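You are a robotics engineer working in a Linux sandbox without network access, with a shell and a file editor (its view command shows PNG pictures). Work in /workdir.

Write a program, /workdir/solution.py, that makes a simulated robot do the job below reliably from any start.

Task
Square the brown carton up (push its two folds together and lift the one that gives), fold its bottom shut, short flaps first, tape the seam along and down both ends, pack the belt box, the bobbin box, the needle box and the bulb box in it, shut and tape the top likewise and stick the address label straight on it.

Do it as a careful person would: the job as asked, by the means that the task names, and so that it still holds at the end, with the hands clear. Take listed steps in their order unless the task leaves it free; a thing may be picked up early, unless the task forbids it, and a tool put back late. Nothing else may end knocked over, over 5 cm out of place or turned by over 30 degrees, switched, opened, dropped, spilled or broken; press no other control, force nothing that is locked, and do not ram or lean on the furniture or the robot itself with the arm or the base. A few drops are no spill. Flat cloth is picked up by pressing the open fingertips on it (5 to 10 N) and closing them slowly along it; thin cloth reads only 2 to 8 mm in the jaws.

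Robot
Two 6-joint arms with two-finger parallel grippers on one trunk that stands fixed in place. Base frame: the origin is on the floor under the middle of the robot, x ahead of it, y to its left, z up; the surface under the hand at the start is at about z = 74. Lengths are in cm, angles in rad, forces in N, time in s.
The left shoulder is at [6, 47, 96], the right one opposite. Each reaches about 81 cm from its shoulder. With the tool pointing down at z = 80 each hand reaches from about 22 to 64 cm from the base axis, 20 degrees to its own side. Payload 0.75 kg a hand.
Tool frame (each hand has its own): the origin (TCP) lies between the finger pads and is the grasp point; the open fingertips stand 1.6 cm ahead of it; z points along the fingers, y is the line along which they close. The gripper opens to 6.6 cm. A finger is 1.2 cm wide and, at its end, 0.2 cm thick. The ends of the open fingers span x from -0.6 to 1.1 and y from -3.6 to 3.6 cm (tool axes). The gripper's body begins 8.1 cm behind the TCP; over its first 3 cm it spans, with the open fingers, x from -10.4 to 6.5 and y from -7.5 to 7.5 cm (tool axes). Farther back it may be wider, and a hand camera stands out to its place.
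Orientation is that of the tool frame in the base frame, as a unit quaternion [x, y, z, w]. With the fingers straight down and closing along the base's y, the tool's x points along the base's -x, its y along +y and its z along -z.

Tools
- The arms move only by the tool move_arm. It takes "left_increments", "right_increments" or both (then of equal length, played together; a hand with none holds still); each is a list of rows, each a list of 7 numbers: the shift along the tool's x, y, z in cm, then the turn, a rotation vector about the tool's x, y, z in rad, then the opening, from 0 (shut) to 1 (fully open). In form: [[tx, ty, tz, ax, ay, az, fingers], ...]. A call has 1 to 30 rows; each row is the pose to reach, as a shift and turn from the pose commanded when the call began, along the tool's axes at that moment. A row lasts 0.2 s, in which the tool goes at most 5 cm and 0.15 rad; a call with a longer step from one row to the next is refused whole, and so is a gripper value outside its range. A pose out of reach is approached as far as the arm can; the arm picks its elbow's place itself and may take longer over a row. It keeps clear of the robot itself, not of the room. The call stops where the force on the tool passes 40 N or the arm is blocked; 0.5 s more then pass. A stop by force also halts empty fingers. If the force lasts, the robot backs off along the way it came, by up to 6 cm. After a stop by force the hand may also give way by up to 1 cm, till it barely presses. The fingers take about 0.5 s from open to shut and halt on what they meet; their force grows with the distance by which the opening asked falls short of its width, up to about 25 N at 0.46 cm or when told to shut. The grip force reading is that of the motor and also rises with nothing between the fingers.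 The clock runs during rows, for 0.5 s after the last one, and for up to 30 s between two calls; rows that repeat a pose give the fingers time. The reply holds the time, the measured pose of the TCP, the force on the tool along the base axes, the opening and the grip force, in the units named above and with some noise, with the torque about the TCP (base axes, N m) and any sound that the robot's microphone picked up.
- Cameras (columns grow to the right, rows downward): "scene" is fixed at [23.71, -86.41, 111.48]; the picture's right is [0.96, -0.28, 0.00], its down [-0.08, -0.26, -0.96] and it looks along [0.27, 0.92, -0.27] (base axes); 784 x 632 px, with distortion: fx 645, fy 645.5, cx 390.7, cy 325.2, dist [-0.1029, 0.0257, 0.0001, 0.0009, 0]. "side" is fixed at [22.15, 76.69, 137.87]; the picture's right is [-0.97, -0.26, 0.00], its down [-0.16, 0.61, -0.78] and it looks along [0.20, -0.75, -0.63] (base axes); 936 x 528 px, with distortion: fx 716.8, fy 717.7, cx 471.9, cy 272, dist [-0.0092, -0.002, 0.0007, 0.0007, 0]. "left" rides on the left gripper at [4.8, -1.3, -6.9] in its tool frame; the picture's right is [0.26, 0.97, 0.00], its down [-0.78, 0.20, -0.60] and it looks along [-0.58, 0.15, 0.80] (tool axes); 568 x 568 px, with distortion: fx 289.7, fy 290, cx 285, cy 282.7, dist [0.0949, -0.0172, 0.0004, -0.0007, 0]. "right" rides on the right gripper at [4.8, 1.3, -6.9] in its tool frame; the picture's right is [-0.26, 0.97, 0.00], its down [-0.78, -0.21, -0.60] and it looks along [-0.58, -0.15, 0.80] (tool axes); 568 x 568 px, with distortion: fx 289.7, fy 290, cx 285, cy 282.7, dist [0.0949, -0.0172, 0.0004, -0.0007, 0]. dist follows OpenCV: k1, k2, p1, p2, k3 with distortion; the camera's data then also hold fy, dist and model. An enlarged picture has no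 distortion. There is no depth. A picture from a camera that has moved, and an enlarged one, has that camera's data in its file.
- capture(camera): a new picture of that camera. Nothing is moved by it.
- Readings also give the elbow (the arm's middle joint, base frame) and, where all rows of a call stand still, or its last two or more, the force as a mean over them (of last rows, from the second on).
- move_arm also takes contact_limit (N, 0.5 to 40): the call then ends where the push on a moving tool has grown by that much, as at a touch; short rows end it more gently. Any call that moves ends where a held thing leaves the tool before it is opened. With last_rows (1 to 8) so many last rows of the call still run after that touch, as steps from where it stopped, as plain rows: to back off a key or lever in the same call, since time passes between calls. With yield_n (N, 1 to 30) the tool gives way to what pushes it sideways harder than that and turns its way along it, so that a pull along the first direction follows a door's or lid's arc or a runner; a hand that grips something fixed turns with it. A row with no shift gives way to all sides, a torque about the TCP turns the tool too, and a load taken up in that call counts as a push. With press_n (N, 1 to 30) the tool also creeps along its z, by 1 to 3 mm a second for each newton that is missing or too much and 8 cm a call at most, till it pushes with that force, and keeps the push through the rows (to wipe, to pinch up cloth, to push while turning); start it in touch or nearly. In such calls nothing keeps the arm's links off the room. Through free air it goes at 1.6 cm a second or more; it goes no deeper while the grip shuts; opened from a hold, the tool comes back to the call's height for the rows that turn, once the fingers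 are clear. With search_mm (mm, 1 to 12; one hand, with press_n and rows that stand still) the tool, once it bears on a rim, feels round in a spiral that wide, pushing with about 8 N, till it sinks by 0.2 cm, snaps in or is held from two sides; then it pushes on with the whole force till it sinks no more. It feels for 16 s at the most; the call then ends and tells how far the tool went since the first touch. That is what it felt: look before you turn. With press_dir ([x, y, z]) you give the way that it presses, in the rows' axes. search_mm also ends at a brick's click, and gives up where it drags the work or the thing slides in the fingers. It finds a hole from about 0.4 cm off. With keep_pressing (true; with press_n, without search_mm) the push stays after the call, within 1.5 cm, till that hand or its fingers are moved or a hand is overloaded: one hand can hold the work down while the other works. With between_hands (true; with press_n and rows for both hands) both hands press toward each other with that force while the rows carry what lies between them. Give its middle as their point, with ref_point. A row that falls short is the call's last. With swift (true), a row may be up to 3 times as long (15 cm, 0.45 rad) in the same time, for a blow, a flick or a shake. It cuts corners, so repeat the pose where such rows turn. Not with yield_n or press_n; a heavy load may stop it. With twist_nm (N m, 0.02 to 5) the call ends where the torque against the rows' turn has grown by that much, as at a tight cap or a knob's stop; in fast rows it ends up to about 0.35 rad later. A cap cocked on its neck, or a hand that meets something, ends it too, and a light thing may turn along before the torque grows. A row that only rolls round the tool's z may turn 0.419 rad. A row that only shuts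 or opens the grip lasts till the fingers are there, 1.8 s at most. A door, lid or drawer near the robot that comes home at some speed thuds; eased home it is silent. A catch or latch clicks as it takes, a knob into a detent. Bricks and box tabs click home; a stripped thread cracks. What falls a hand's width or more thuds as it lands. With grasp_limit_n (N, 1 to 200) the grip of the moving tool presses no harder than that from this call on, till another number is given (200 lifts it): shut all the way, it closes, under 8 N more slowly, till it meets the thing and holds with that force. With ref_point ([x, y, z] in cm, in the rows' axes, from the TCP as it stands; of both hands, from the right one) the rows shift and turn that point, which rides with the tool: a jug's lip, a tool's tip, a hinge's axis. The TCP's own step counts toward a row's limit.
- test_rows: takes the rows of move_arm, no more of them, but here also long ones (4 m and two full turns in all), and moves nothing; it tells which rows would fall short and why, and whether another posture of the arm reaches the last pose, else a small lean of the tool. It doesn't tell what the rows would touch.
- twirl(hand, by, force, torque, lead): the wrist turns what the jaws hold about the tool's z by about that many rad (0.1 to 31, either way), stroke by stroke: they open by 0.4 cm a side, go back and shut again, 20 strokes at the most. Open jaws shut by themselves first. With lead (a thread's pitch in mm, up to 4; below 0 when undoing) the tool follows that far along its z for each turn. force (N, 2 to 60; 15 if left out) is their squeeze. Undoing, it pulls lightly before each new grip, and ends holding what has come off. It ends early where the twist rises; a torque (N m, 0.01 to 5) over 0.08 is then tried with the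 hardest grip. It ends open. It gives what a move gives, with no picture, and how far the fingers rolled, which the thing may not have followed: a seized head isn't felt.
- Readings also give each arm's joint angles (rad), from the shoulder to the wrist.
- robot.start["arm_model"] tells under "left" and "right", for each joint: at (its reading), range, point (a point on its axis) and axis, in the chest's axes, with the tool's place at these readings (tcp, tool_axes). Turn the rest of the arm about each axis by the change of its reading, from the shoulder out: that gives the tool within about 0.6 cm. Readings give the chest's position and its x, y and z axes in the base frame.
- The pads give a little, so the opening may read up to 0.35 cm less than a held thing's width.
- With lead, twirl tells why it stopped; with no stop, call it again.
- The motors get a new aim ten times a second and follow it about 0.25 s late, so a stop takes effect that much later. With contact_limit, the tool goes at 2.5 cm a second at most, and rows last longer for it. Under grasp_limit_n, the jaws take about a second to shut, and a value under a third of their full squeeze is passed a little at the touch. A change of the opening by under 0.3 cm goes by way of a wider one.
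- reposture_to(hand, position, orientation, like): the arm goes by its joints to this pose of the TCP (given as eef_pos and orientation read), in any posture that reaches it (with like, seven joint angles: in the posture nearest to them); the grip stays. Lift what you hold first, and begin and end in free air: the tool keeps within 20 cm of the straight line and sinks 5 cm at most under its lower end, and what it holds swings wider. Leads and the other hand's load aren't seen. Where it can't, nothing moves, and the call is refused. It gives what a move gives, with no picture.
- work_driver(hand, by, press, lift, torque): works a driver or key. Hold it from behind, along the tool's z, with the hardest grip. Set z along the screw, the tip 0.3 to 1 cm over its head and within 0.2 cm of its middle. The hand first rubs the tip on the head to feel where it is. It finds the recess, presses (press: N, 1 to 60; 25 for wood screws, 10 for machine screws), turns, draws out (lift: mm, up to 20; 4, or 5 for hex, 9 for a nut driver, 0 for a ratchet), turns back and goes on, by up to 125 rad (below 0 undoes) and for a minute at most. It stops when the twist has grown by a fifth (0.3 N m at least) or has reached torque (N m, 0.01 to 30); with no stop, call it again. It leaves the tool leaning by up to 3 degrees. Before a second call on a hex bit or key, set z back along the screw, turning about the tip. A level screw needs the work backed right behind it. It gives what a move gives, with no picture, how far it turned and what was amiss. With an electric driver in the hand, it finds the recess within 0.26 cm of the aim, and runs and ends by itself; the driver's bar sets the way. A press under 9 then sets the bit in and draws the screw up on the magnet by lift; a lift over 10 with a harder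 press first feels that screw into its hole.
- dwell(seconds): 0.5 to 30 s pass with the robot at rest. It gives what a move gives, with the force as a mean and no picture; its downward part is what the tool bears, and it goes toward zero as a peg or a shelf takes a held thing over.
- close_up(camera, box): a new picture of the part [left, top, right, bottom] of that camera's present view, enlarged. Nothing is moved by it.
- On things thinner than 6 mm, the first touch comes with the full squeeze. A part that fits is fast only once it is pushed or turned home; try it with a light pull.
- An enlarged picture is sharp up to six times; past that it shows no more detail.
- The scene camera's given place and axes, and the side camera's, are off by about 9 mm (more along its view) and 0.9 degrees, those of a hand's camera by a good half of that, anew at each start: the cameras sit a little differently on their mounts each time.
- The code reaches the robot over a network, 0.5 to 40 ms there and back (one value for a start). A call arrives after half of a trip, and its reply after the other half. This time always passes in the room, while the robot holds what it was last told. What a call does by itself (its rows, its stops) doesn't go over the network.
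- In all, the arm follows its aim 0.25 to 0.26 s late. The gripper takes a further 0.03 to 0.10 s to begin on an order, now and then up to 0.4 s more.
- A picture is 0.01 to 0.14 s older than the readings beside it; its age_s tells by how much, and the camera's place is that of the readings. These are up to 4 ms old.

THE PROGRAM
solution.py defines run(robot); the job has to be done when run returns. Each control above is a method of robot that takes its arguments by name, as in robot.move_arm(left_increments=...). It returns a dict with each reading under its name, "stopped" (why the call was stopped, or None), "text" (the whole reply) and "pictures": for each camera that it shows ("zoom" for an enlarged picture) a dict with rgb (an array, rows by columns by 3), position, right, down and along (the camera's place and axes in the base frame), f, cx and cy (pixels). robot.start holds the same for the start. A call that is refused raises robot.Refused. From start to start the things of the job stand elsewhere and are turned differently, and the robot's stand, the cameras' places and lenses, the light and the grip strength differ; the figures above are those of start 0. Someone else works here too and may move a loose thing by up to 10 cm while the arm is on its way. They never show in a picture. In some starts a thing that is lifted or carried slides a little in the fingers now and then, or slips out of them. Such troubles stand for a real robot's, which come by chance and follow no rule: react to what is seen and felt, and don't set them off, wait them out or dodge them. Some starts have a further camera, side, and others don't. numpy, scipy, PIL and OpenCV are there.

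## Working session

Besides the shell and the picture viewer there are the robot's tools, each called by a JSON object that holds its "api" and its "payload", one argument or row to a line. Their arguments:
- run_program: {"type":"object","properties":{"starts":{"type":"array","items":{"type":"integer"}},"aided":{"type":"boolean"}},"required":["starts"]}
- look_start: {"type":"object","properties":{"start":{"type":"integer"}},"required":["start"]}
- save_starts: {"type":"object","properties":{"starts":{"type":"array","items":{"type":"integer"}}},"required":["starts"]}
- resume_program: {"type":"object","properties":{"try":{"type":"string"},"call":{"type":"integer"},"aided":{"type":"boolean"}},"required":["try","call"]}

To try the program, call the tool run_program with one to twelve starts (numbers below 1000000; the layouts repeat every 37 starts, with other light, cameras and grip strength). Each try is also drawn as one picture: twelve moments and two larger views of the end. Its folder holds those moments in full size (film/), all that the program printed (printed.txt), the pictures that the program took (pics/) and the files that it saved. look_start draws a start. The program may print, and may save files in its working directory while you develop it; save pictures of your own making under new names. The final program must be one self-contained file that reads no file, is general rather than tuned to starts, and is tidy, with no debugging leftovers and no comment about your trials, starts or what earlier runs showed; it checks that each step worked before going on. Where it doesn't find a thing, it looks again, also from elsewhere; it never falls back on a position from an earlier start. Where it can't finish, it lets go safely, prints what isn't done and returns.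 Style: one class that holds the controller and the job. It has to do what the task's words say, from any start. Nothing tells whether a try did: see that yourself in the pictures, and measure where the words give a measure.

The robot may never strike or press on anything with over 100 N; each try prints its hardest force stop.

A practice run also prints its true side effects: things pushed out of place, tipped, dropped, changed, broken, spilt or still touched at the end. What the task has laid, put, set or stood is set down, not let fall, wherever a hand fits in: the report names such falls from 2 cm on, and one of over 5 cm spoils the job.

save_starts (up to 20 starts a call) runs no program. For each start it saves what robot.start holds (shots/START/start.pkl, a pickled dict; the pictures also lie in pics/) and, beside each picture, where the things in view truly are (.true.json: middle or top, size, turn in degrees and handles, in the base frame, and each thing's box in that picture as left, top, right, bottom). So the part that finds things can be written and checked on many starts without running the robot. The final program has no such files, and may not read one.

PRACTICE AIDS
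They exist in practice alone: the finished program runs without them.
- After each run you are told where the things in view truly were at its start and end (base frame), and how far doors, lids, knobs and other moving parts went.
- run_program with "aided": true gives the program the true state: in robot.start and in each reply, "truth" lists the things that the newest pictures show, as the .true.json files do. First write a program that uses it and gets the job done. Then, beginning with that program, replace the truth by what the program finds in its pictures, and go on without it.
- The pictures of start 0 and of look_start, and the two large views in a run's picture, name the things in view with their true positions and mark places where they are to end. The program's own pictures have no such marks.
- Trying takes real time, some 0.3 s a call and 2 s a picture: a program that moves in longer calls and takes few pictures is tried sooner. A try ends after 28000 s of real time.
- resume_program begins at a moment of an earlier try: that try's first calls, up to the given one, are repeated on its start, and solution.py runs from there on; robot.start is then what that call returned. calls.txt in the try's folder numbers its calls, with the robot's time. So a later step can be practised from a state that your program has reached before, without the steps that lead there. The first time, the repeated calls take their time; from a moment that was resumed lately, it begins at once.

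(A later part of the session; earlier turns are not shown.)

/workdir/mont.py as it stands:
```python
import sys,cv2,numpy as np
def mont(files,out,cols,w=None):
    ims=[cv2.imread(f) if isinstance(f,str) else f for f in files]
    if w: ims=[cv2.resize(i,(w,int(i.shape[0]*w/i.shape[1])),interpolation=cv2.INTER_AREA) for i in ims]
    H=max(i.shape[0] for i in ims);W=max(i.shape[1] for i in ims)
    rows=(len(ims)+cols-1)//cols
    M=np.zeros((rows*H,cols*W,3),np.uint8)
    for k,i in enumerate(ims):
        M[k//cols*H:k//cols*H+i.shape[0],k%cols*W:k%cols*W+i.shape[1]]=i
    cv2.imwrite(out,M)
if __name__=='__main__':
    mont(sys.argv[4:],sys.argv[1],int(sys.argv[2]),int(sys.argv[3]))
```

View /workdir/tmp/m.png

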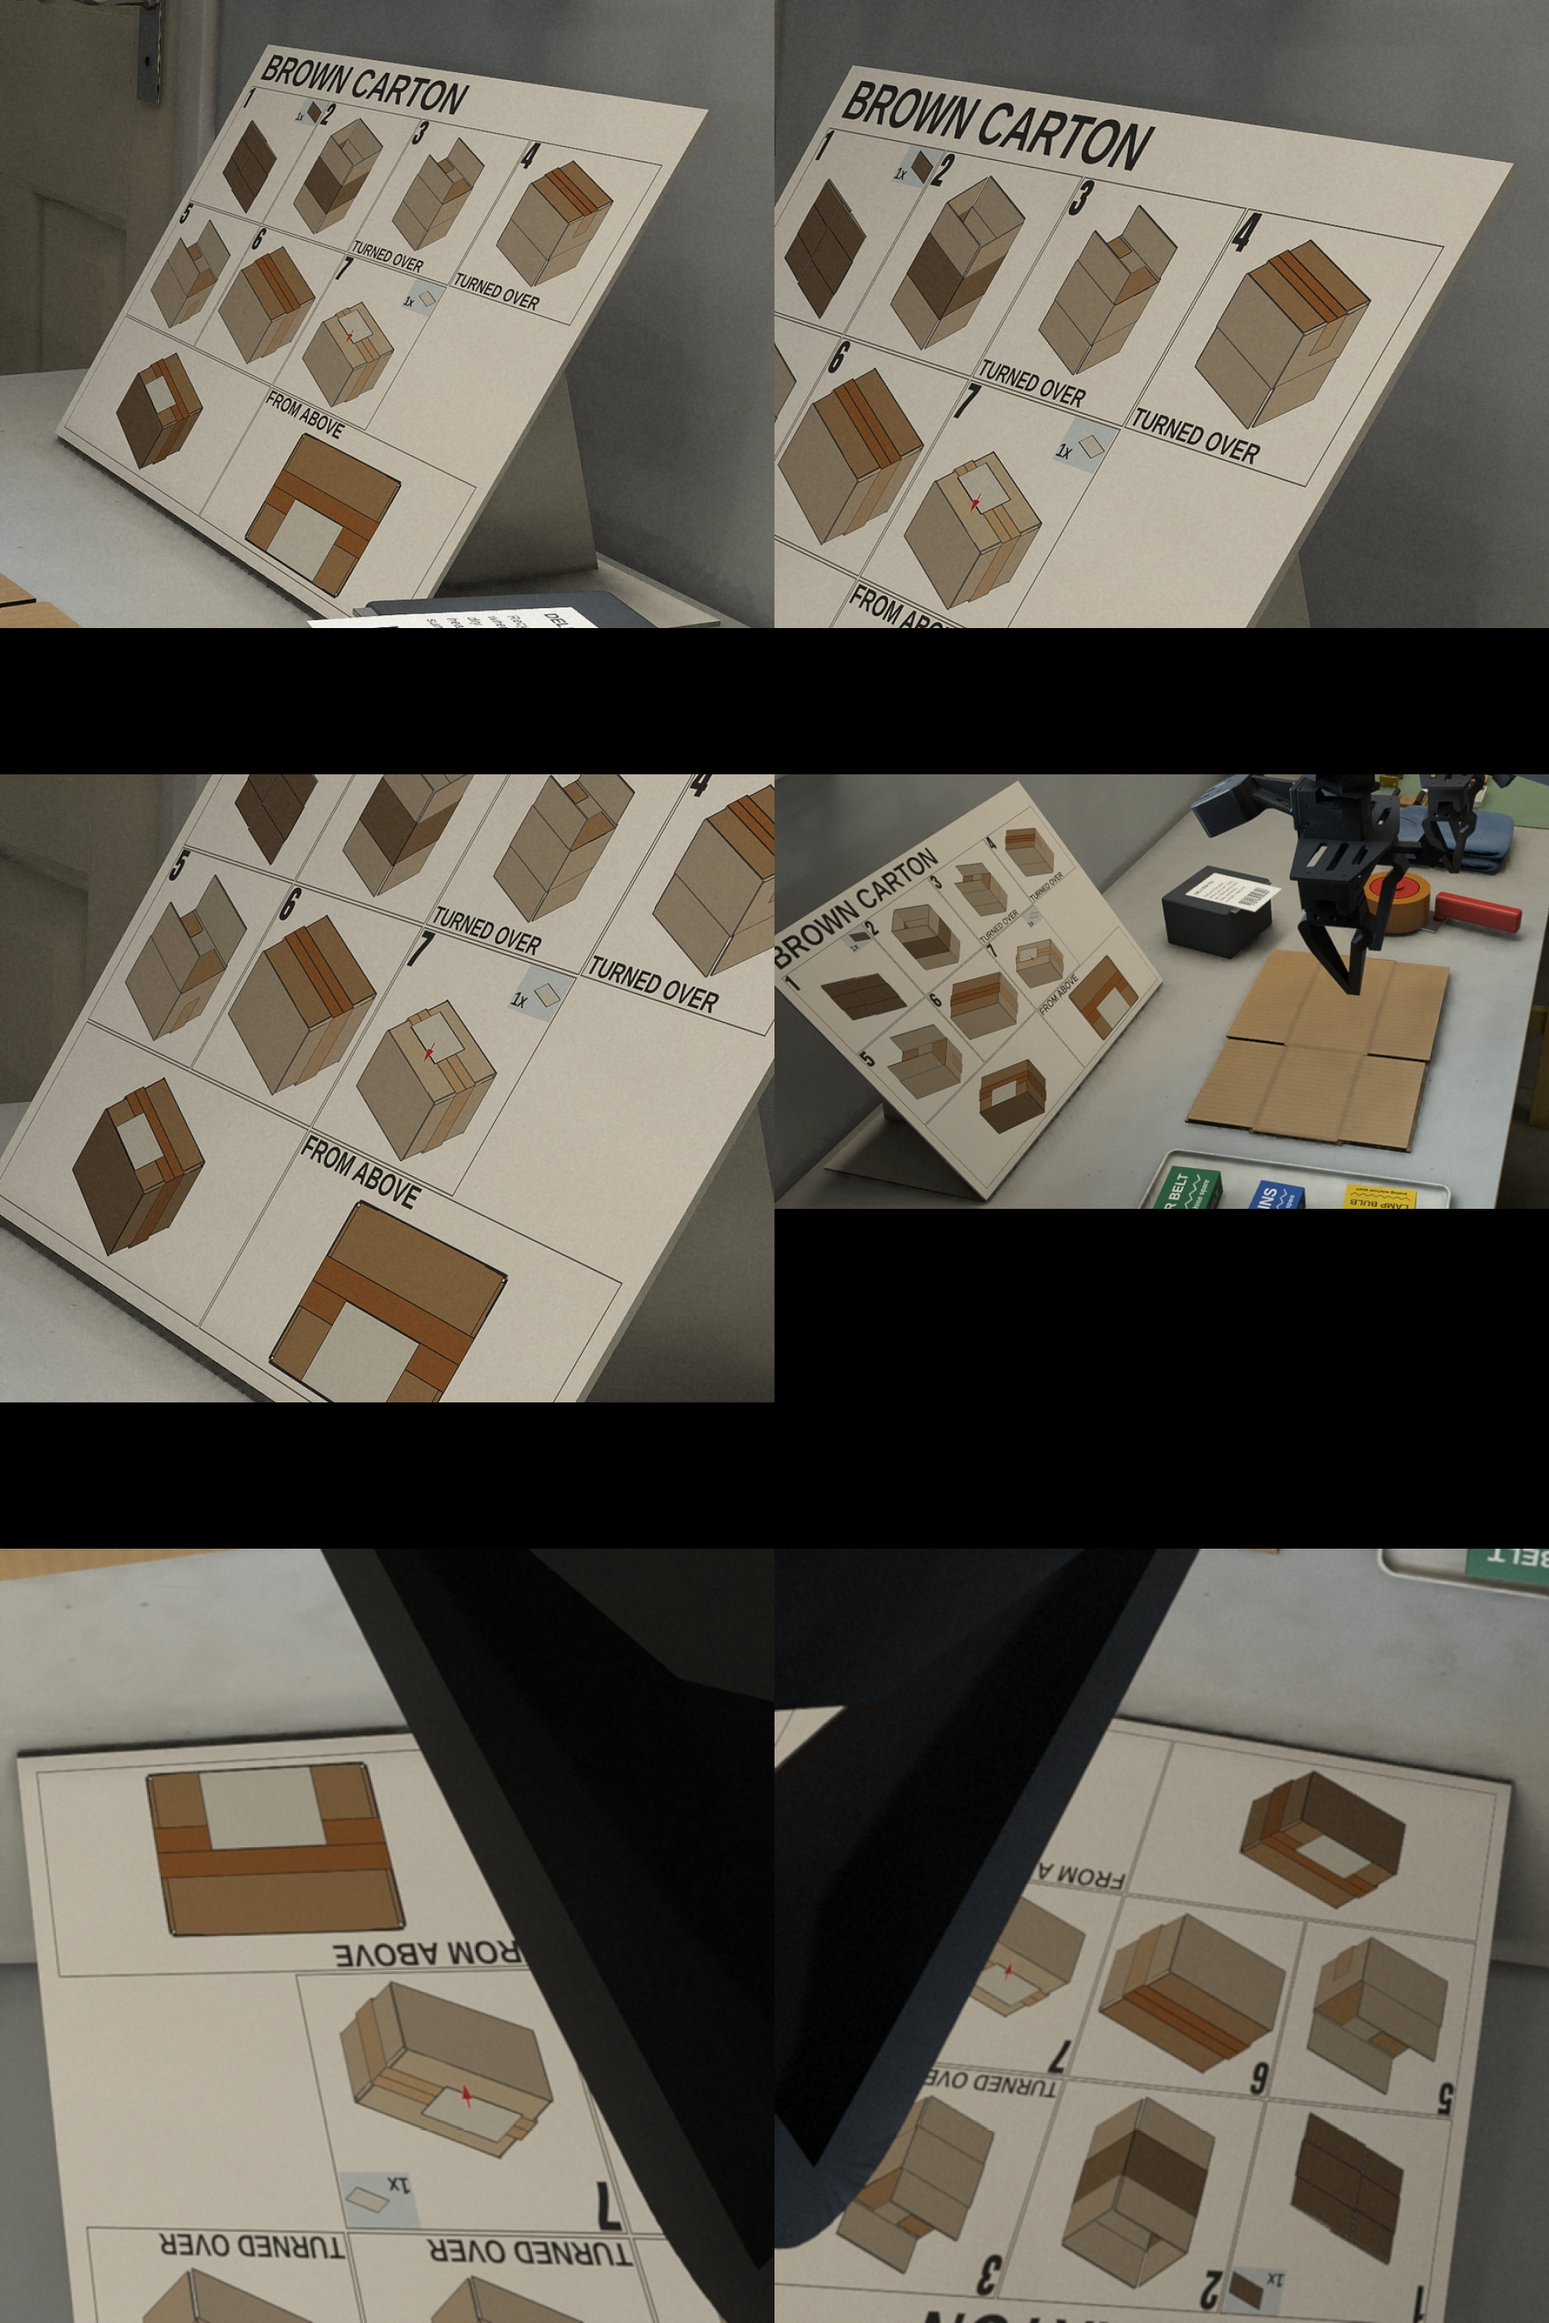

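View /workdir/tmp/m2.png

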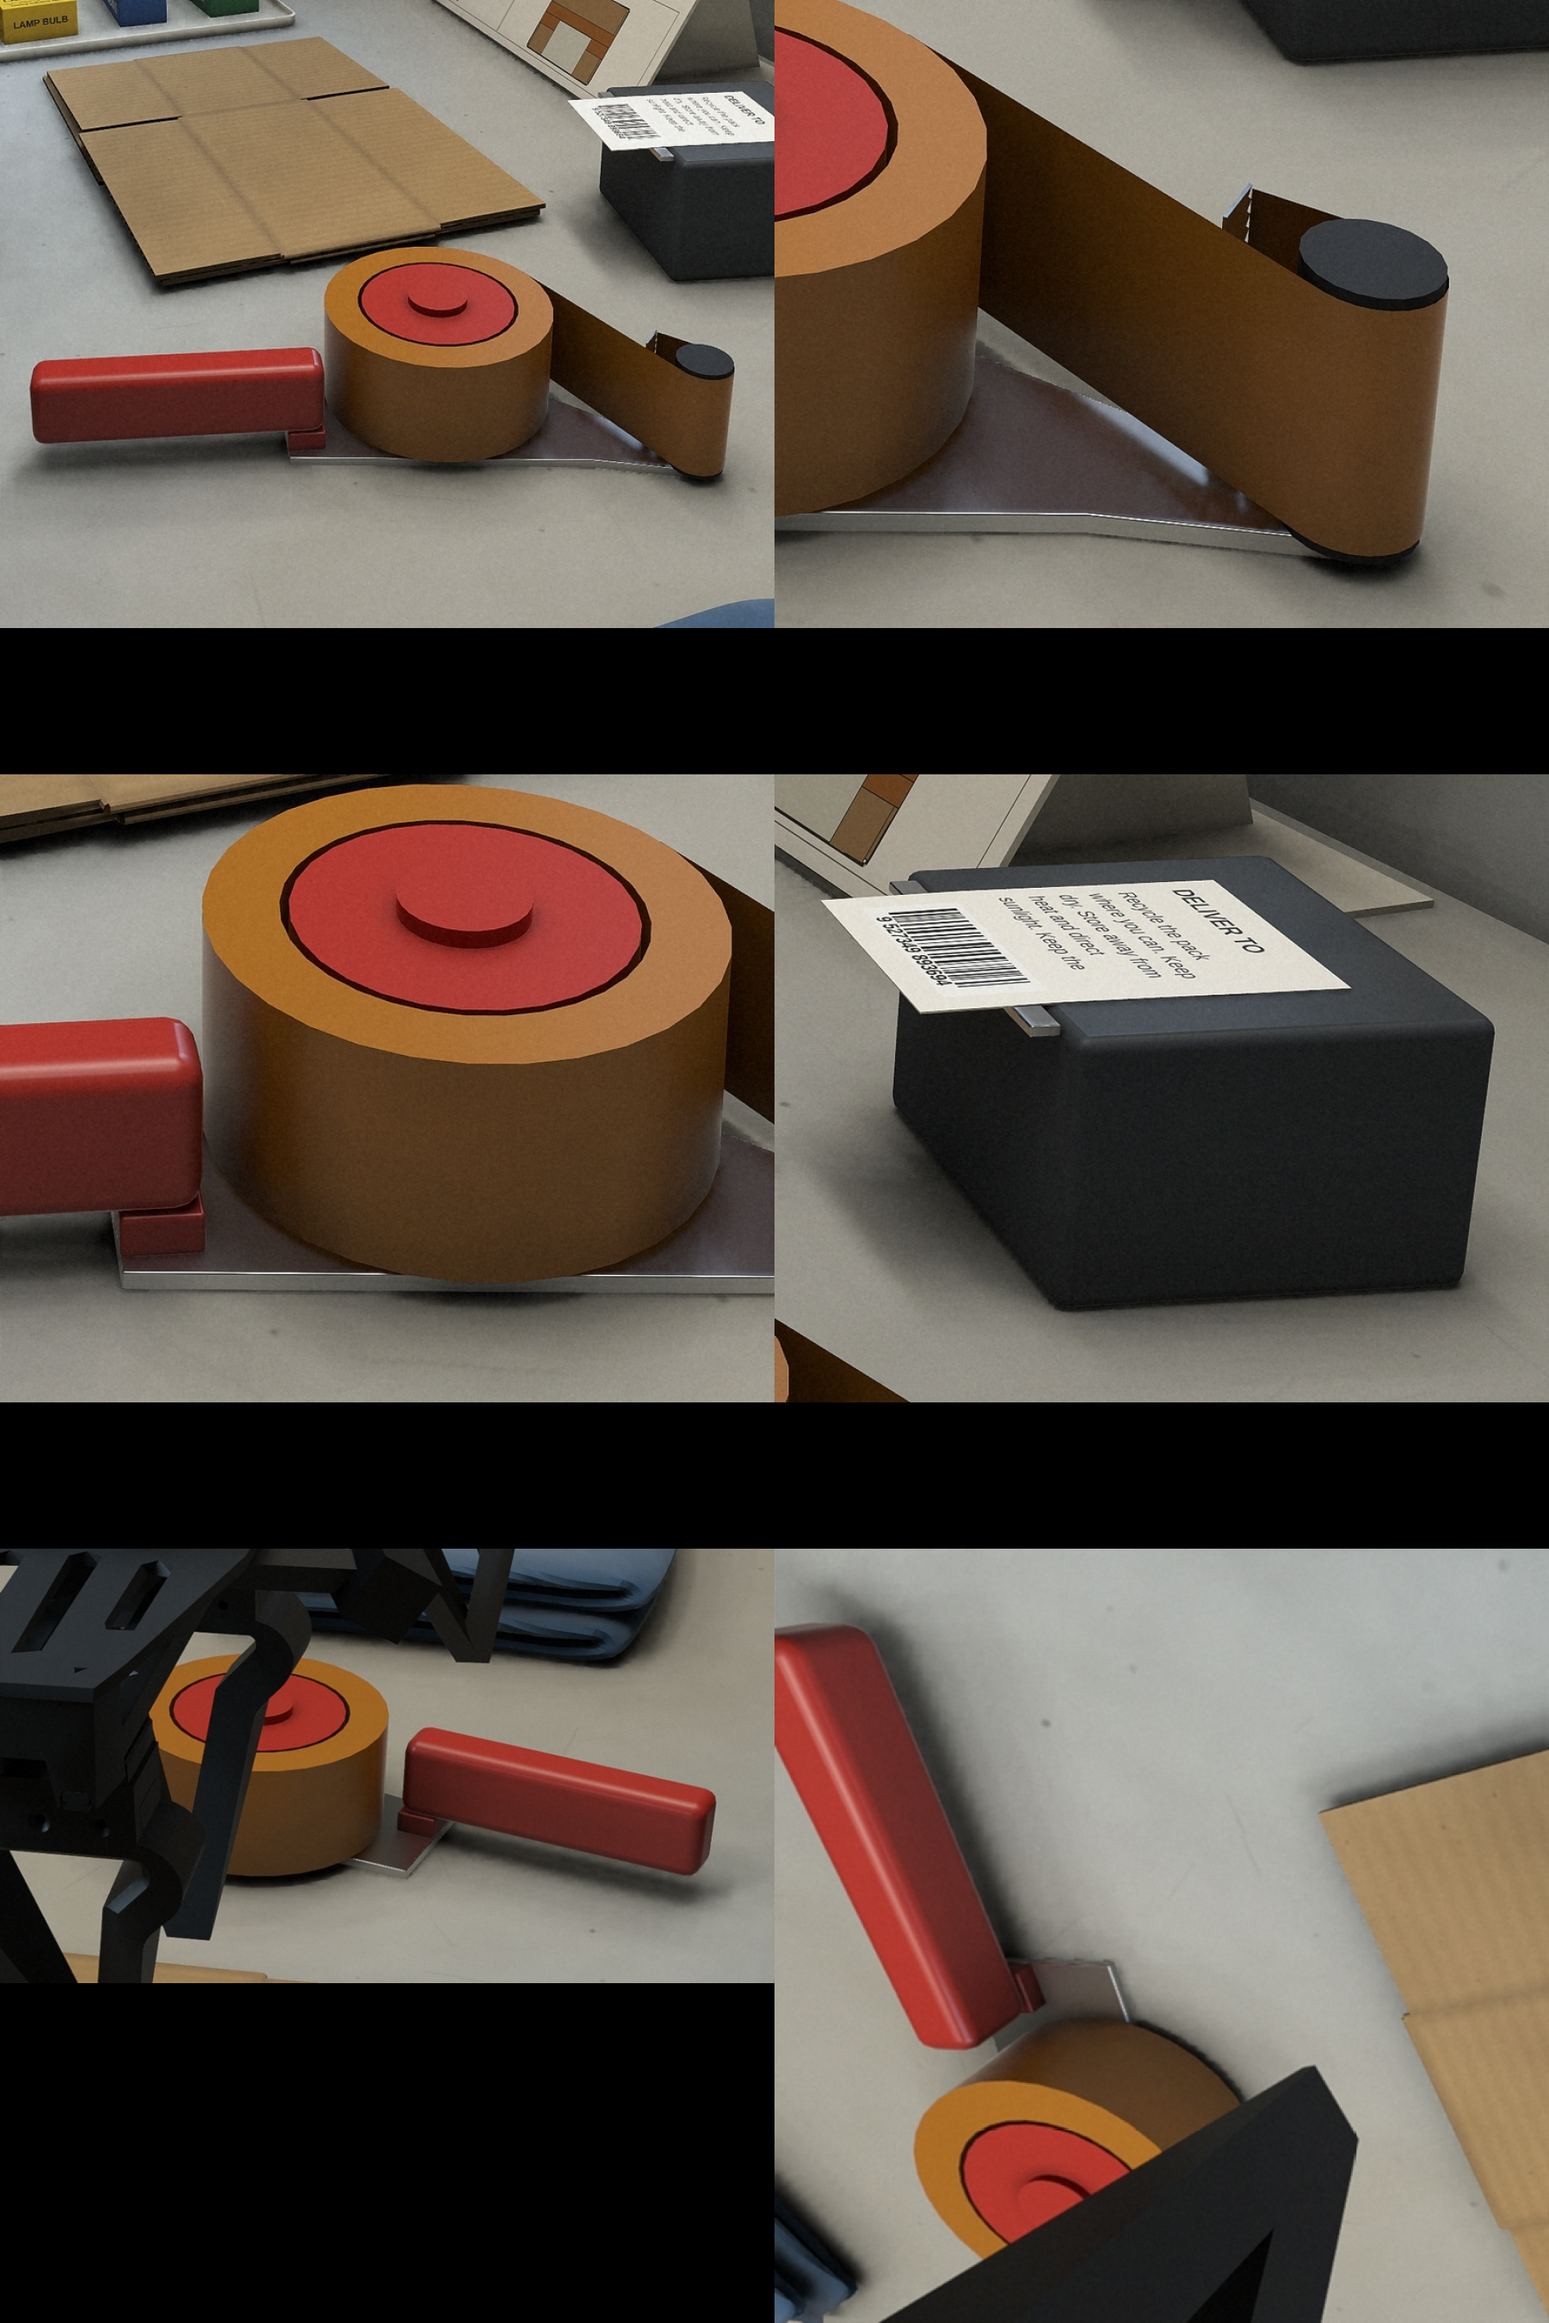

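```bash
cd /workdir
cat > solution.py <<'E'
import json, os, time, sys
import numpy as np
def run(robot):
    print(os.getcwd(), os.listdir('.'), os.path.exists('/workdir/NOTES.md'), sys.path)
    t=time.time()
    r=robot.move_arm(left_increments=[[0,0,2,0,0,0,1],[0,0,4,0,0,0,1],[0,0,6,0,0,0,1]])
    print(time.time()-t,{k:v for k,v in r.items() if k not in('pictures','truth')}, list(r['pictures']))
    t=time.time()
    r=robot.dwell(seconds=2)
    print(time.time()-t,r['text'], list(r['pictures']))
    r=robot.test_rows(left_increments=[[0,-20,10,0,0,0,1],[0,-40,10,0,0,0,1]])
    print({k:v for k,v in r.items() if k not in('pictures','truth')})
    t=time.time()
    r=robot.capture(camera='left')
    print(time.time()-t,{k:v for k,v in r.items() if k not in('pictures','truth')}, list(r['pictures']))
    t=time.time()
    r=robot.move_arm(left_increments=[[0,0,-0.2*i,0,0,0,1] for i in range(30)])
    print(time.time()-t,r['text'])
E
```

```text
(no output)
```

{"api": "run_program", "payload": {
  "starts": [0]
}}

```text
start 0: the program ran to its end; ended at 10 s after 5 calls; force stops 0; side effects: none; picture: runs/004_start0/film.png
truly, at the start (base frame, cm): brown carton middle [46.5, 1.4, 74.2], turned -87.0 degrees; belt box middle [52.2, 27.6, 75.9], turned -84.0 degrees; brown carton inside top [42.0, 1.1, 81.8], turned -87.0 degrees; bobbin box middle [43.8, 26.5, 75.8], turned -89.0 degrees; needle box middle [33.5, 30.6, 75.6], turned 2.0 degrees; bulb box middle [34.1, 22.1, 76.1], turned 7.0 degrees; address label middle [67.2, -27.2, 81.5], turned -101.0 degrees; brown carton back bottom flap middle [38.5, -14.1, 75.1], turned to 0.0 degrees (shut 90.0, open 0.0); brown carton right bottom flap middle [39.0, -17.6, 74.4],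 turned to -0.0 degrees (shut 90.0, open 0.0); brown carton back wall middle [47.3, -13.6, 75.1], turned to 178.0 degrees (shut 90.0, open 0.0); brown carton front bottom flap middle [37.6, 0.9, 74.2], turned to 0.0 degrees (shut 90.0, open 0.0); brown carton right wall middle [47.5, -17.1, 74.4], turned to 2.0 degrees (shut 90.0, open 0.0); brown carton left bottom flap middle [37.8, 4.4, 74.8], turned to 0.0 degrees (shut 90.0, open 0.0); order tray middle [42.3, 26.9, 74.6], turned -86.0 degrees; brown carton left wall middle [46.3, 4.9, 74.8], turned to 2.0 degrees (shut 90.0, open 0.0); brown carton back top flap middle [56.2, -13.1, 75.1], turned to 0.0 degrees (shut 90.0, open 0.0)
truly, at the end (base frame, cm): brown carton middle [46.5, 1.4, 74.2], turned -87.0 degrees; belt box middle [52.2, 27.6, 75.9], turned -84.0 degrees; brown carton inside top [42.0, 1.1, 81.8], turned -87.0 degrees; bobbin box middle [43.8, 26.5, 75.8], turned -89.0 degrees; needle box middle [33.5, 30.6, 75.6], turned 2.0 degrees; bulb box middle [34.1, 22.1, 76.1], turned 7.0 degrees; address label middle [67.2, -27.2, 81.5], turned -101.0 degrees; brown carton back bottom flap middle [38.5, -14.1, 75.1], turned to 0.0 degrees (shut 90.0, open 0.0); brown carton right bottom flap middle [39.0, -17.6, 74.4], turned to -0.0 degrees (shut 90.0, open 0.0); brown carton back wall middle [47.3, -13.6, 75.1], turned to 178.0 degrees (shut 90.0, open 0.0); brown carton front bottom flap middle [37.6, 0.9, 74.2], turned to 0.0 degrees (shut 90.0, open 0.0); brown carton right wall middle [47.5, -17.1, 74.4], turned to 2.0 degrees (shut 90.0, open 0.0); brown carton left bottom flap middle [37.8, 4.4, 74.8], turned to 0.0 degrees (shut 90.0, open 0.0); order tray middle [42.3, 26.9, 74.6],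 turned -86.0 degrees; brown carton left wall middle [46.3, 4.9, 74.8], turned to 2.0 degrees (shut 90.0, open 0.0); brown carton back top flap middle [56.2, -13.1, 75.1], turned to 0.0 degrees (shut 90.0, open 0.0)
truly, parts that move: brown carton back bottom flap turns from 90 (shut) to 0 (open) degrees: 0 at the start, 0 to 0 on the way, 0 at the end; brown carton right bottom flap turns from 90 (shut) to 0 (open) degrees: -0 at the start, -0 to -0 on the way, -0 at the end; brown carton back wall turns from 90 (shut) to 0 (open) degrees: 178 at the start, 178 to 178 on the way, 178 at the end; brown carton front bottom flap turns from 90 (shut) to 0 (open) degrees: 0 at the start, 0 to 0 on the way, 0 at the end; brown carton right wall turns from 90 (shut) to 0 (open) degrees: 2 at the start, 2 to 2 on the way, 2 at the end; brown carton left bottom flap turns from 90 (shut) to 0 (open) degrees: 0 at the start, 0 to 0 on the way, 0 at the end; brown carton left wall turns from 90 (shut) to 0 (open) degrees: 2 at the start, 2 to 2 on the way, 2 at the end; brown carton back top flap turns from 90 (shut) to 0 (open) degrees: 0 at the start, 0 to 0 on the way, 0 at the end
9], 'right_orientation': [-0.003, 1.0, -0.008, -0.006], 'right_contact_force': [0.7, 0.9, 0.7], 'right_torque': [-0.09, 0.06, -0.01], 'right_finger_gap': 6.61, 'right_grip_force': 0.0, 'right_joint angles': [0.923, 0.372, 0.0, 1.286, 0.002, 1.504, 0.918], 'right_elbow': [15.9, -33.91, 121.79], "left joints allow a turn about the tool's z of": [3.665, -2.269], 'chest position': [0.01, -0.01, 96.01], 'chest axes': [[1.0, 0.0, 0.0], [0.0, 1.0, 0.0], [0.0, 0.0, 1.0]]} []
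1.0039210319519043 t: 3.7
left_eef_pos: [36.61, 20.38, 97.91]
left_orientation: [0.002, 1.0, 0.004, -0.004]
left_contact_force: [0.8, -0.9, 4.0]
left_mean force: [1.07, -0.72, 3.78]
left_torque: [0.01, 0.14, 0.01]
left_finger_gap: 6.61
left_grip_force: 0.1
left_joint angles: [0.716, 0.19, 0.0, 1.599, 0.0, 1.367, 0.712]
left_elbow: [14.69, 39.39, 124.32]
right_eef_pos: [33.69, -10.36, 99.19]
right_orientation: [-0.003, 1.0, -0.008, -0.006]
right_contact_force: [0.3, 0.9, -0.3]
right_mean force: [0.2, 0.8, 0.44]
right_torque: [-0.08, 0.07, -0.06]
right_finger_gap: 6.61
right_grip_force: 0.1
right_joint angles: [0.923, 0.372, 0.0, 1.286, 0.002, 1.504, 0.918]
right_elbow: [15.9, -33.91, 121.79]
chest position: [0.01, -0.01, 96.01]
chest axes: [[1.0, 0.0, 0.0], [0.0, 1.0, 0.0], [0.0, 0.0, 1.0]] []
{'stopped': None, 'text': 'left hand would fall short: row 1, 2 (row 1: the arm would meet the other arm; short by 0.4 cm and 0.0 rad; no clear posture reaches the last pose from here)', 'left hand would fall short': 'row 1, 2 (row 1: the arm would meet the other arm; short by 0.4 cm and 0.0 rad; no clear posture reaches the last pose from here)'}
0.7159476280212402 {'stopped': None, 'text': 'taken', 'taken': ''} ['left']
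2.834712028503418 t: 10.3
left_eef_pos: [36.42, 20.49, 102.42]
left_orientation: [0.002, 1.0, 0.015, -0.017]
left_contact_force: [-0.5, -0.4, -4.9]
left_torque: [-0.11, -0.09, 0.04]
left_finger_gap: 6.61
left_grip_force: 0.0
left_joint angles: [0.717, 0.183, 0.0, 1.456, 0.0, 1.548, 0.712]
left_elbow: [14.5, 39.61, 124.39]
right_eef_pos: [33.7, -10.36, 99.19]
right_orientation: [-0.003, 1.0, -0.008, -0.006]
right_contact_force: [-0.2, 1.0, -0.2]
right_torque: [-0.06, 0.02, -0.05]
right_finger_gap: 6.61
right_grip_force: 0.0
right_joint angles: [0.923, 0.372, 0.0, 1.286, 0.002, 1.504, 0.918]
right_elbow: [15.9, -33.91, 121.79]
left joints allow a turn about the tool's z of: [3.665, -2.269]
chest position: [0.01, -0.01, 96.01]
chest axes: [[1.0, 0.0, 0.0], [0.0, 1.0, 0.0], [0.0, 0.0, 1.0]]
```

```bash
cd /workdir; cat $(ls -d runs/* | tail -1)/printed.txt
```

```text
0.595268726348877 {'stopped': None, 'text': "t: 1.2\nleft_eef_pos: [36.61, 20.37, 97.99]\nleft_orientation: [0.002, 1.0, 0.004, -0.004]\nleft_contact_force: [0.8, 0.3, 3.3]\nleft_torque: [0.08, 0.07, 0.01]\nleft_finger_gap: 6.61\nleft_grip_force: 0.1\nleft_joint angles: [0.716, 0.188, 0.0, 1.595, 0.0, 1.368, 0.712]\nleft_elbow: [14.71, 39.48, 124.31]\nright_eef_pos: [33.69, -10.36, 99.19]\nright_orientation: [-0.003, 1.0, -0.008, -0.006]\nright_contact_force: [0.7, 0.9, 0.7]\nright_torque: [-0.09, 0.06, -0.01]\nright_finger_gap: 6.61\nright_grip_force: 0.0\nright_joint angles: [0.923, 0.372, 0.0, 1.286, 0.002, 1.504, 0.918]\nright_elbow: [15.9, -33.91, 121.79]\nleft joints allow a turn about the tool's z of: [3.665, -2.269]\nchest position: [0.01, -0.01, 96.01]\nchest axes: [[1.0, 0.0, 0.0], [0.0, 1.0, 0.0], [0.0, 0.0, 1.0]]", 't': 1.2, 'left_eef_pos': [36.61, 20.37, 97.99], 'left_orientation': [0.002, 1.0, 0.004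, -0.004], 'left_contact_force': [0.8, 0.3, 3.3], 'left_torque': [0.08, 0.07, 0.01], 'left_finger_gap': 6.61, 'left_grip_force': 0.1, 'left_joint angles': [0.716, 0.188, 0.0, 1.595, 0.0, 1.368, 0.712], 'left_elbow': [14.71, 39.48, 124.31], 'right_eef_pos': [33.69, -10.36, 99.19], 'right_orientation': [-0.003, 1.0, -0.008, -0.006], 'right_contact_force': [0.7, 0.9, 0.7], 'right_torque': [-0.09, 0.06, -0.01], 'right_finger_gap': 6.61, 'right_grip_force': 0.0, 'right_joint angles': [0.923, 0.372, 0.0, 1.286, 0.002, 1.504, 0.918], 'right_elbow': [15.9, -33.91, 121.79], "left joints allow a turn about the tool's z of": [3.665, -2.269], 'chest position': [0.01, -0.01, 96.01], 'chest axes': [[1.0, 0.0, 0.0], [0.0, 1.0, 0.0], [0.0, 0.0, 1.0]]} []
1.0039210319519043 t: 3.7
left_eef_pos: [36.61, 20.38, 97.91]
left_orientation: [0.002, 1.0, 0.004, -0.004]
left_contact_force: [0.8, -0.9, 4.0]
left_mean force: [1.07, -0.72, 3.78]
left_torque: [0.01, 0.14, 0.01]
left_finger_gap: 6.61
left_grip_force: 0.1
left_joint angles: [0.716, 0.19, 0.0, 1.599, 0.0, 1.367, 0.712]
left_elbow: [14.69, 39.39, 124.32]
right_eef_pos: [33.69, -10.36, 99.19]
right_orientation: [-0.003, 1.0, -0.008, -0.006]
right_contact_force: [0.3, 0.9, -0.3]
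right_mean force: [0.2, 0.8, 0.44]
right_torque: [-0.08, 0.07, -0.06]
right_finger_gap: 6.61
right_grip_force: 0.1
right_joint angles: [0.923, 0.372, 0.0, 1.286, 0.002, 1.504, 0.918]
right_elbow: [15.9, -33.91, 121.79]
chest position: [0.01, -0.01, 96.01]
chest axes: [[1.0, 0.0, 0.0], [0.0, 1.0, 0.0], [0.0, 0.0, 1.0]] []
{'stopped': None, 'text': 'left hand would fall short: row 1, 2 (row 1: the arm would meet the other arm; short by 0.4 cm and 0.0 rad; no clear posture reaches the last pose from here)', 'left hand would fall short': 'row 1, 2 (row 1: the arm would meet the other arm; short by 0.4 cm and 0.0 rad; no clear posture reaches the last pose from here)'}
0.7159476280212402 {'stopped': None, 'text': 'taken', 'taken': ''} ['left']
2.834712028503418 t: 10.3
left_eef_pos: [36.42, 20.49, 102.42]
left_orientation: [0.002, 1.0, 0.015, -0.017]
left_contact_force: [-0.5, -0.4, -4.9]
left_torque: [-0.11, -0.09, 0.04]
left_finger_gap: 6.61
left_grip_force: 0.0
left_joint angles: [0.717, 0.183, 0.0, 1.456, 0.0, 1.548, 0.712]
left_elbow: [14.5, 39.61, 124.39]
right_eef_pos: [33.7, -10.36, 99.19]
right_orientation: [-0.003, 1.0, -0.008, -0.006]
right_contact_force: [-0.2, 1.0, -0.2]
right_torque: [-0.06, 0.02, -0.05]
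right_finger_gap: 6.61
right_grip_force: 0.0
right_joint angles: [0.923, 0.372, 0.0, 1.286, 0.002, 1.504, 0.918]
right_elbow: [15.9, -33.91, 121.79]
left joints allow a turn about the tool's z of: [3.665, -2.269]
chest position: [0.01, -0.01, 96.01]
chest axes: [[1.0, 0.0, 0.0], [0.0, 1.0, 0.0], [0.0, 0.0, 1.0]]
```

```bash
cd /workdir; cat > camerr.py <<'E'
import json,pickle,numpy as np,cv2
from scipy.optimize import least_squares
from scipy.spatial.transform import Rotation as Ro
def proj(c,P,R,p):
    X=(P-p)@R
    x=X[:,0]/X[:,2];y=X[:,1]/X[:,2];k=c.get('dist',np.zeros(5));r2=x*x+y*y
    s=1+k[0]*r2+k[1]*r2*r2
    xd=x*s+2*k[2]*x*y+k[3]*(r2+2*x*x);yd=y*s+k[2]*(r2+2*y*y)+2*k[3]*x*y
    return np.c_[c['f']*xd+c['cx'],c.get('fy',c['f'])*yd+c['cy']]
for s in range(16):
    d=pickle.load(open(f'shots/{s}/start.pkl','rb'))
    for cam in ['left']:
        c=d['pictures'][cam];R=np.array([c['right'],c['down'],c['along']]).T;p=c['position']
        T=[t for t in json.load(open(f'shots/{s}/pics/000_{cam}.true.json'))['things'] if 'box' in t and t['name'].endswith(('box','tray')) and min(t['box'])>1 and max(t['box'])<566]
        if len(T)<3: continue
        def res(v):
            R2=Ro.from_rotvec(v[:3]).as_matrix()@R;o=[]
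            for t in T:
                C=np.array([[a,b,e] for a in(-.5,.5) for b in(-.5,.5) for e in(-.5,.5)])*t['size']
                C=Ro.from_euler('z',t['yaw'],degrees=True).apply(C)+t['centre']
                u=proj(c,C,R2,p+v[3:]);o+=list(np.r_[u.min(0),u.max(0)]-t['box'])
            return np.array(o)
        r=least_squares(res,np.zeros(6))
        print(s,cam,len(T),np.degrees(r.x[:3]).round(1),r.x[3:].round(2),res(np.zeros(6)).std().round(1),r.fun.std().round(2),d['left_joint angles'])
E
python3 camerr.py
```

```text
0 left 5 [0.6 2.9 0.2] [ 0.41 -0.66  0.59] 9.9 0.67 [0.717, 0.168, 0.0, 1.44, 0.0, 1.555, 0.712]
1 left 5 [ 2.8 -3.   0.9] [ 0.14 -0.75 -0.84] 7.0 0.5 [1.04, 0.141, 0.0, 1.358, 0.002, 1.665, 1.038]
2 left 5 [2.1 3.6 0.6] [1.41 1.39 1.06] 14.4 0.73 [0.908, 0.304, 0.0, 1.223, 0.002, 1.637, 0.902]
3 left 4 [-1.4 -1.3 -0.8] [-0.12  1.06 -0.18] 4.3 0.62 [0.363, 0.101, 0.0, 1.395, -0.002, 1.669, 0.361]
4 left 5 [-2.4  4.1  0.3] [ 1.21 -0.48  0.76] 4.0 0.41 [0.895, 0.237, 0.0, 1.272, 0.002, 1.655, 0.89]
5 left 3 [ 0.6 -0.7  0.4] [-0.44 -0.13  0.04] 1.6 0.59 [0.724, 0.206, 0.0, 1.522, 0.0, 1.435, 0.721]
6 left 3 [ 1.7 -1.7  1.8] [-0.7  -1.49 -0.27] 2.9 0.36 [0.414, 0.098, 0.0, 1.6, 0.0, 1.466, 0.412]
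7 left 4 [ 2.  -0.6  1.4] [ 0.92 -0.17 -0.35] 1.7 0.37 [1.049, 0.225, 0.0, 1.272, 0.0, 1.665, 1.044]
8 left 4 [ 1.  -3.7 -2.9] [-0.74 -0.16  0.53] 13.6 0.47 [0.707, 0.129, 0.0, 1.511, 0.0, 1.524, 0.703]
9 left 4 [-0.8  0.9 -2.5] [0.15 0.1  0.61] 3.5 0.41 [1.052, 0.255, 0.0, 1.236, 0.0, 1.676, 1.045]
10 left 4 [1.  0.4 0.4] [ 0.31 -0.3   0.43] 1.2 0.32 [0.901, 0.276, 0.0, 1.225, 0.002, 1.663, 0.897]
13 left 5 [ 0.3  3.3 -3.4] [ 0.06 -0.97  0.11] 9.1 0.71 [0.67, -0.023, 0.0, 1.536, 0.002, 1.648, 0.668]
14 left 5 [ 0.8  2.1 -2.1] [ 0.37 -0.57  0.17] 5.1 0.93 [0.703, 0.113, 0.0, 1.491, 0.002, 1.559, 0.7]
15 left 4 [ 0.5 -2.6 -0.5] [-0.03  0.46 -0.9 ] 6.7 0.6 [0.883, 0.182, 0.0, 1.326, 0.0, 1.655, 0.88]
```

```bash
cd /workdir; mkdir -p lib; cat > lib/base.py <<'E'
import numpy as np, pickle, os
from scipy.spatial.transform import Rotation as Ro
HANDS=('left','right')
def unit(v):
    v=np.asarray(v,float); return v/np.linalg.norm(v)
def rot(v): return Ro.from_rotvec(v).as_matrix()
def rotvec(R): return Ro.from_matrix(R).as_rotvec()
def pose(p,R=None):
    T=np.eye(4);T[:3,3]=p
    if R is not None:T[:3,:3]=R
    return T
def inv(T):
    return pose(-T[:3,:3].T@T[:3,3],T[:3,:3].T)
def axes(z,y):
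    z=unit(z);y=np.asarray(y,float);y=unit(y-z*(y@z));return np.c_[np.cross(y,z),y,z]
def blend(A,B,s):
    return pose(A[:3,3]+(B[:3,3]-A[:3,3])*s,A[:3,:3]@rot(rotvec(A[:3,:3].T@B[:3,:3])*s))
def read_pose(r,h):
    return pose(r[h+'_eef_pos'],Ro.from_quat(r[h+'_orientation']).as_matrix())
J6=[0,1,3,4,5,6]
class Kin:
    def __init__(s,m,chest):
        s.at=np.array(m['at'])[J6];s.rng=np.array(m['range'])[J6]
        s.pt=np.array(m['point'])[J6]+chest;s.ax=np.array([unit(m['axis'][i]) for i in J6])
        s.T0=pose(np.array(m['tcp'])+chest,Ro.from_matrix(np.array(m['tool_axes']).T).as_matrix())
    def fk(s,q,jac=False):
        T=np.eye(4);A=[];P=[]
        for i in range(6):
            A.append(T[:3,:3]@s.ax[i]);P.append(T[:3,:3]@s.pt[i]+T[:3,3])
            R=rot(s.ax[i]*(q[i]-s.at[i]));T=T@pose(s.pt[i]-R@s.pt[i],R)
        T=T@s.T0
        if not jac:return T
        A=np.array(A);P=np.array(P)
        return T,np.r_[np.cross(A,T[:3,3]-P).T,A.T],P
    def ik(s,G,q,it=40):
        q=np.array(q,float);W=np.array([1,1,1,20,20,20.])
        for _ in range(it):
            T,J,_p=s.fk(q,True)
            e=np.r_[G[:3,3]-T[:3,3],rotvec(G[:3,:3]@T[:3,:3].T)]*W
            if np.abs(e).max()<2e-3:break
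            J=J*W[:,None];d=np.linalg.solve(J.T@J+0.3*np.eye(6),J.T@e)
            q=np.clip(q+d*min(1,0.4/np.abs(d).max()),s.rng[:,0],s.rng[:,1])
        return q,np.linalg.norm(e)
E
cat > solution.py <<'E'
import sys; sys.path.insert(0,'/workdir/lib')
from base import *
def run(robot):
    st=robot.start;cmd={h:read_pose(st,h) for h in HANDS};log=[]
    K={h:Kin(st['arm_model'][h],np.array(st['chest position'])) for h in HANDS}
    def go(G,grip=1):
        n=max(max(np.linalg.norm(G[h][:3,3]-cmd[h][:3,3])/3.5,np.linalg.norm(rotvec(cmd[h][:3,:3].T@G[h][:3,:3]))/0.13) for h in G)
        n=int(np.ceil(n));kw={}
        for h in G:
            rows=[]
            for i in list(range(1,n+1))+[n,n]:
                D=inv(cmd[h])@blend(cmd[h],G[h],i/n);rows.append([*D[:3,3],*rotvec(D[:3,:3]),grip])
            kw[h+'_increments']=rows;cmd[h]=G[h]
        r=robot.move_arm(**kw)
        if r['stopped'] or 'short' in r['text']: print(r['text'])
        return r
    rng=np.random.default_rng(1)
    tgt=np.array([46,-6,74.5])
    for k in range(26):
        G={}
        for h,s in (('left',1),('right',-1)):
            while True:
                p=np.array([rng.uniform(28,48),s*rng.uniform(12,32)-4,rng.uniform(88,108)])
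                al=unit(tgt+rng.normal(0,2,3)-p)
                Rc=axes(al,rng.normal(0,1,3)*[1,1,0]+[-s*0,1,0])
                # camera axes in tool frame
                cr=np.array([0.26*s,0.97,0]);ca=unit([-0.58,0.15*s,0.80]);cr=unit(cr-ca*(cr@ca));M=np.c_[cr,np.cross(ca,cr),ca]
                R=Rc@rot([0,0,np.pi/2])@M.T
                R=R
                T=pose(p,rot(unit(np.cross(R[:,2],[0,0,-1]))*0.0)@R)
                q,e=K[h].ik(T,np.array(st[h+'_joint angles'])[J6])
                if e<0.01 and R[2,2]<-0.2 and q[4]>0.3 and abs(q[3])<1.3 and abs(q[5])<2.6 and q[2]>0.5 and (p-R[:,2]*15)[0]<52 and s*((p-R[:,2]*15)[1]+4)>14: break
            G[h]=T
        r=go(G)
        pics={h:robot.capture(camera=h)['pictures'][h] for h in HANDS}
        log.append((G,{a:b for a,b in r.items() if a!='pictures'},pics))
    pickle.dump((st,log),open('log.pkl','wb'))
E
```

```text
(no output)
```

{"api": "run_program", "payload": {
  "starts": [0]
}}

```text
start 0: the program ran to its end; ended at 87 s after 78 calls; force stops 0; side effects: none; picture: runs/005_start0/film.png
truly, at the start (base frame, cm): brown carton middle [46.5, 1.4, 74.2], turned -87.0 degrees; belt box middle [52.2, 27.6, 75.9], turned -84.0 degrees; brown carton inside top [42.0, 1.1, 81.8], turned -87.0 degrees; bobbin box middle [43.8, 26.5, 75.8], turned -89.0 degrees; needle box middle [33.5, 30.6, 75.6], turned 2.0 degrees; bulb box middle [34.1, 22.1, 76.1], turned 7.0 degrees; address label middle [67.2, -27.2, 81.5], turned -101.0 degrees; brown carton back bottom flap middle [38.5, -14.1, 75.1], turned to 0.0 degrees (shut 90.0, open 0.0); brown carton right bottom flap middle [39.0, -17.6, 74.4], turned to -0.0 degrees (shut 90.0, open 0.0); brown carton back wall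 middle [47.3, -13.6, 75.1], turned to 178.0 degrees (shut 90.0, open 0.0); brown carton front bottom flap middle [37.6, 0.9, 74.2], turned to 0.0 degrees (shut 90.0, open 0.0); brown carton right wall middle [47.5, -17.1, 74.4], turned to 2.0 degrees (shut 90.0, open 0.0); brown carton left bottom flap middle [37.8, 4.4, 74.8], turned to 0.0 degrees (shut 90.0, open 0.0); order tray middle [42.3, 26.9, 74.6], turned -86.0 degrees; brown carton left wall middle [46.3, 4.9, 74.8], turned to 2.0 degrees (shut 90.0, open 0.0); brown carton back top flap middle [56.2, -13.1, 75.1], turned to 0.0 degrees (shut 90.0, open 0.0)
truly, at the end (base frame, cm): brown carton middle [46.5, 1.4, 74.2], turned -87.0 degrees; belt box middle [52.2, 27.6, 75.9], turned -84.0 degrees; brown carton inside top [42.0, 1.1, 81.8], turned -87.0 degrees; bobbin box middle [43.8, 26.5, 75.8], turned -89.0 degrees; needle box middle [33.5, 30.6, 75.6], turned 2.0 degrees; bulb box middle [34.1, 22.1, 76.1], turned 7.0 degrees; address label middle [67.2, -27.2, 81.5], turned -101.0 degrees; red tape gun middle [42.5, -38.8, 76.9], turned -12.0 degrees; brown carton left wall middle [46.3, 4.9, 74.8], turned to 2.0 degrees (shut 90.0, open 0.0); brown carton left top flap middle [54.7, 5.3, 74.8], turned to 0.0 degrees (shut 90.0, open 0.0); brown carton left bottom flap middle [37.8, 4.4, 74.8], turned to 0.0 degrees (shut 90.0, open 0.0); brown carton right bottom flap middle [39.0, -17.6, 74.4], turned to -0.0 degrees (shut 90.0, open 0.0); brown carton front top flap middle [55.3, 1.9, 74.2], turned to 0.0 degrees (shut 90.0, open 0.0); brown carton front bottom flap middle [37.6, 0.9, 74.2], turned to 0.0 degrees (shut 90.0, open 0.0); brown carton back bottom flap middle [38.5, -14.1,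 75.1], turned to 0.0 degrees (shut 90.0, open 0.0); brown carton right wall middle [47.5, -17.1, 74.4], turned to 2.0 degrees (shut 90.0, open 0.0)
truly, parts that move: brown carton back bottom flap turns from 90 (shut) to 0 (open) degrees: 0 at the start, 0 to 0 on the way, 0 at the end; brown carton right bottom flap turns from 90 (shut) to 0 (open) degrees: -0 at the start, -0 to -0 on the way, -0 at the end; brown carton back wall turns from 90 (shut) to 0 (open) degrees: 178 at the start, 178 to 178 on the way, 178 at the end; brown carton front bottom flap turns from 90 (shut) to 0 (open) degrees: 0 at the start, 0 to 0 on the way, 0 at the end; brown carton right wall turns from 90 (shut) to 0 (open) degrees: 2 at the start, 2 to 2 on the way, 2 at the end; brown carton left bottom flap turns from 90 (shut) to 0 (open) degrees: 0 at the start, 0 to 0 on the way, 0 at the end; brown carton left wall turns from 90 (shut) to 0 (open) degrees: 2 at the start, 2 to 2 on the way, 2 at the end; brown carton back top flap turns from 90 (shut) to 0 (open) degrees: 0 at the start, 0 to 0 on the way, 0 at the end
```

```bash
cd /workdir; D=$(ls -d runs/* | tail -1); grep -v "^left_\|^right_\|^chest" $D/printed.txt | head -30; python3 mont.py tmp/m.png 6 260 $(ls $D/pics/0[0-2]*_{left,right}.png | sort | head -24)
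```

```text
(no output)
```

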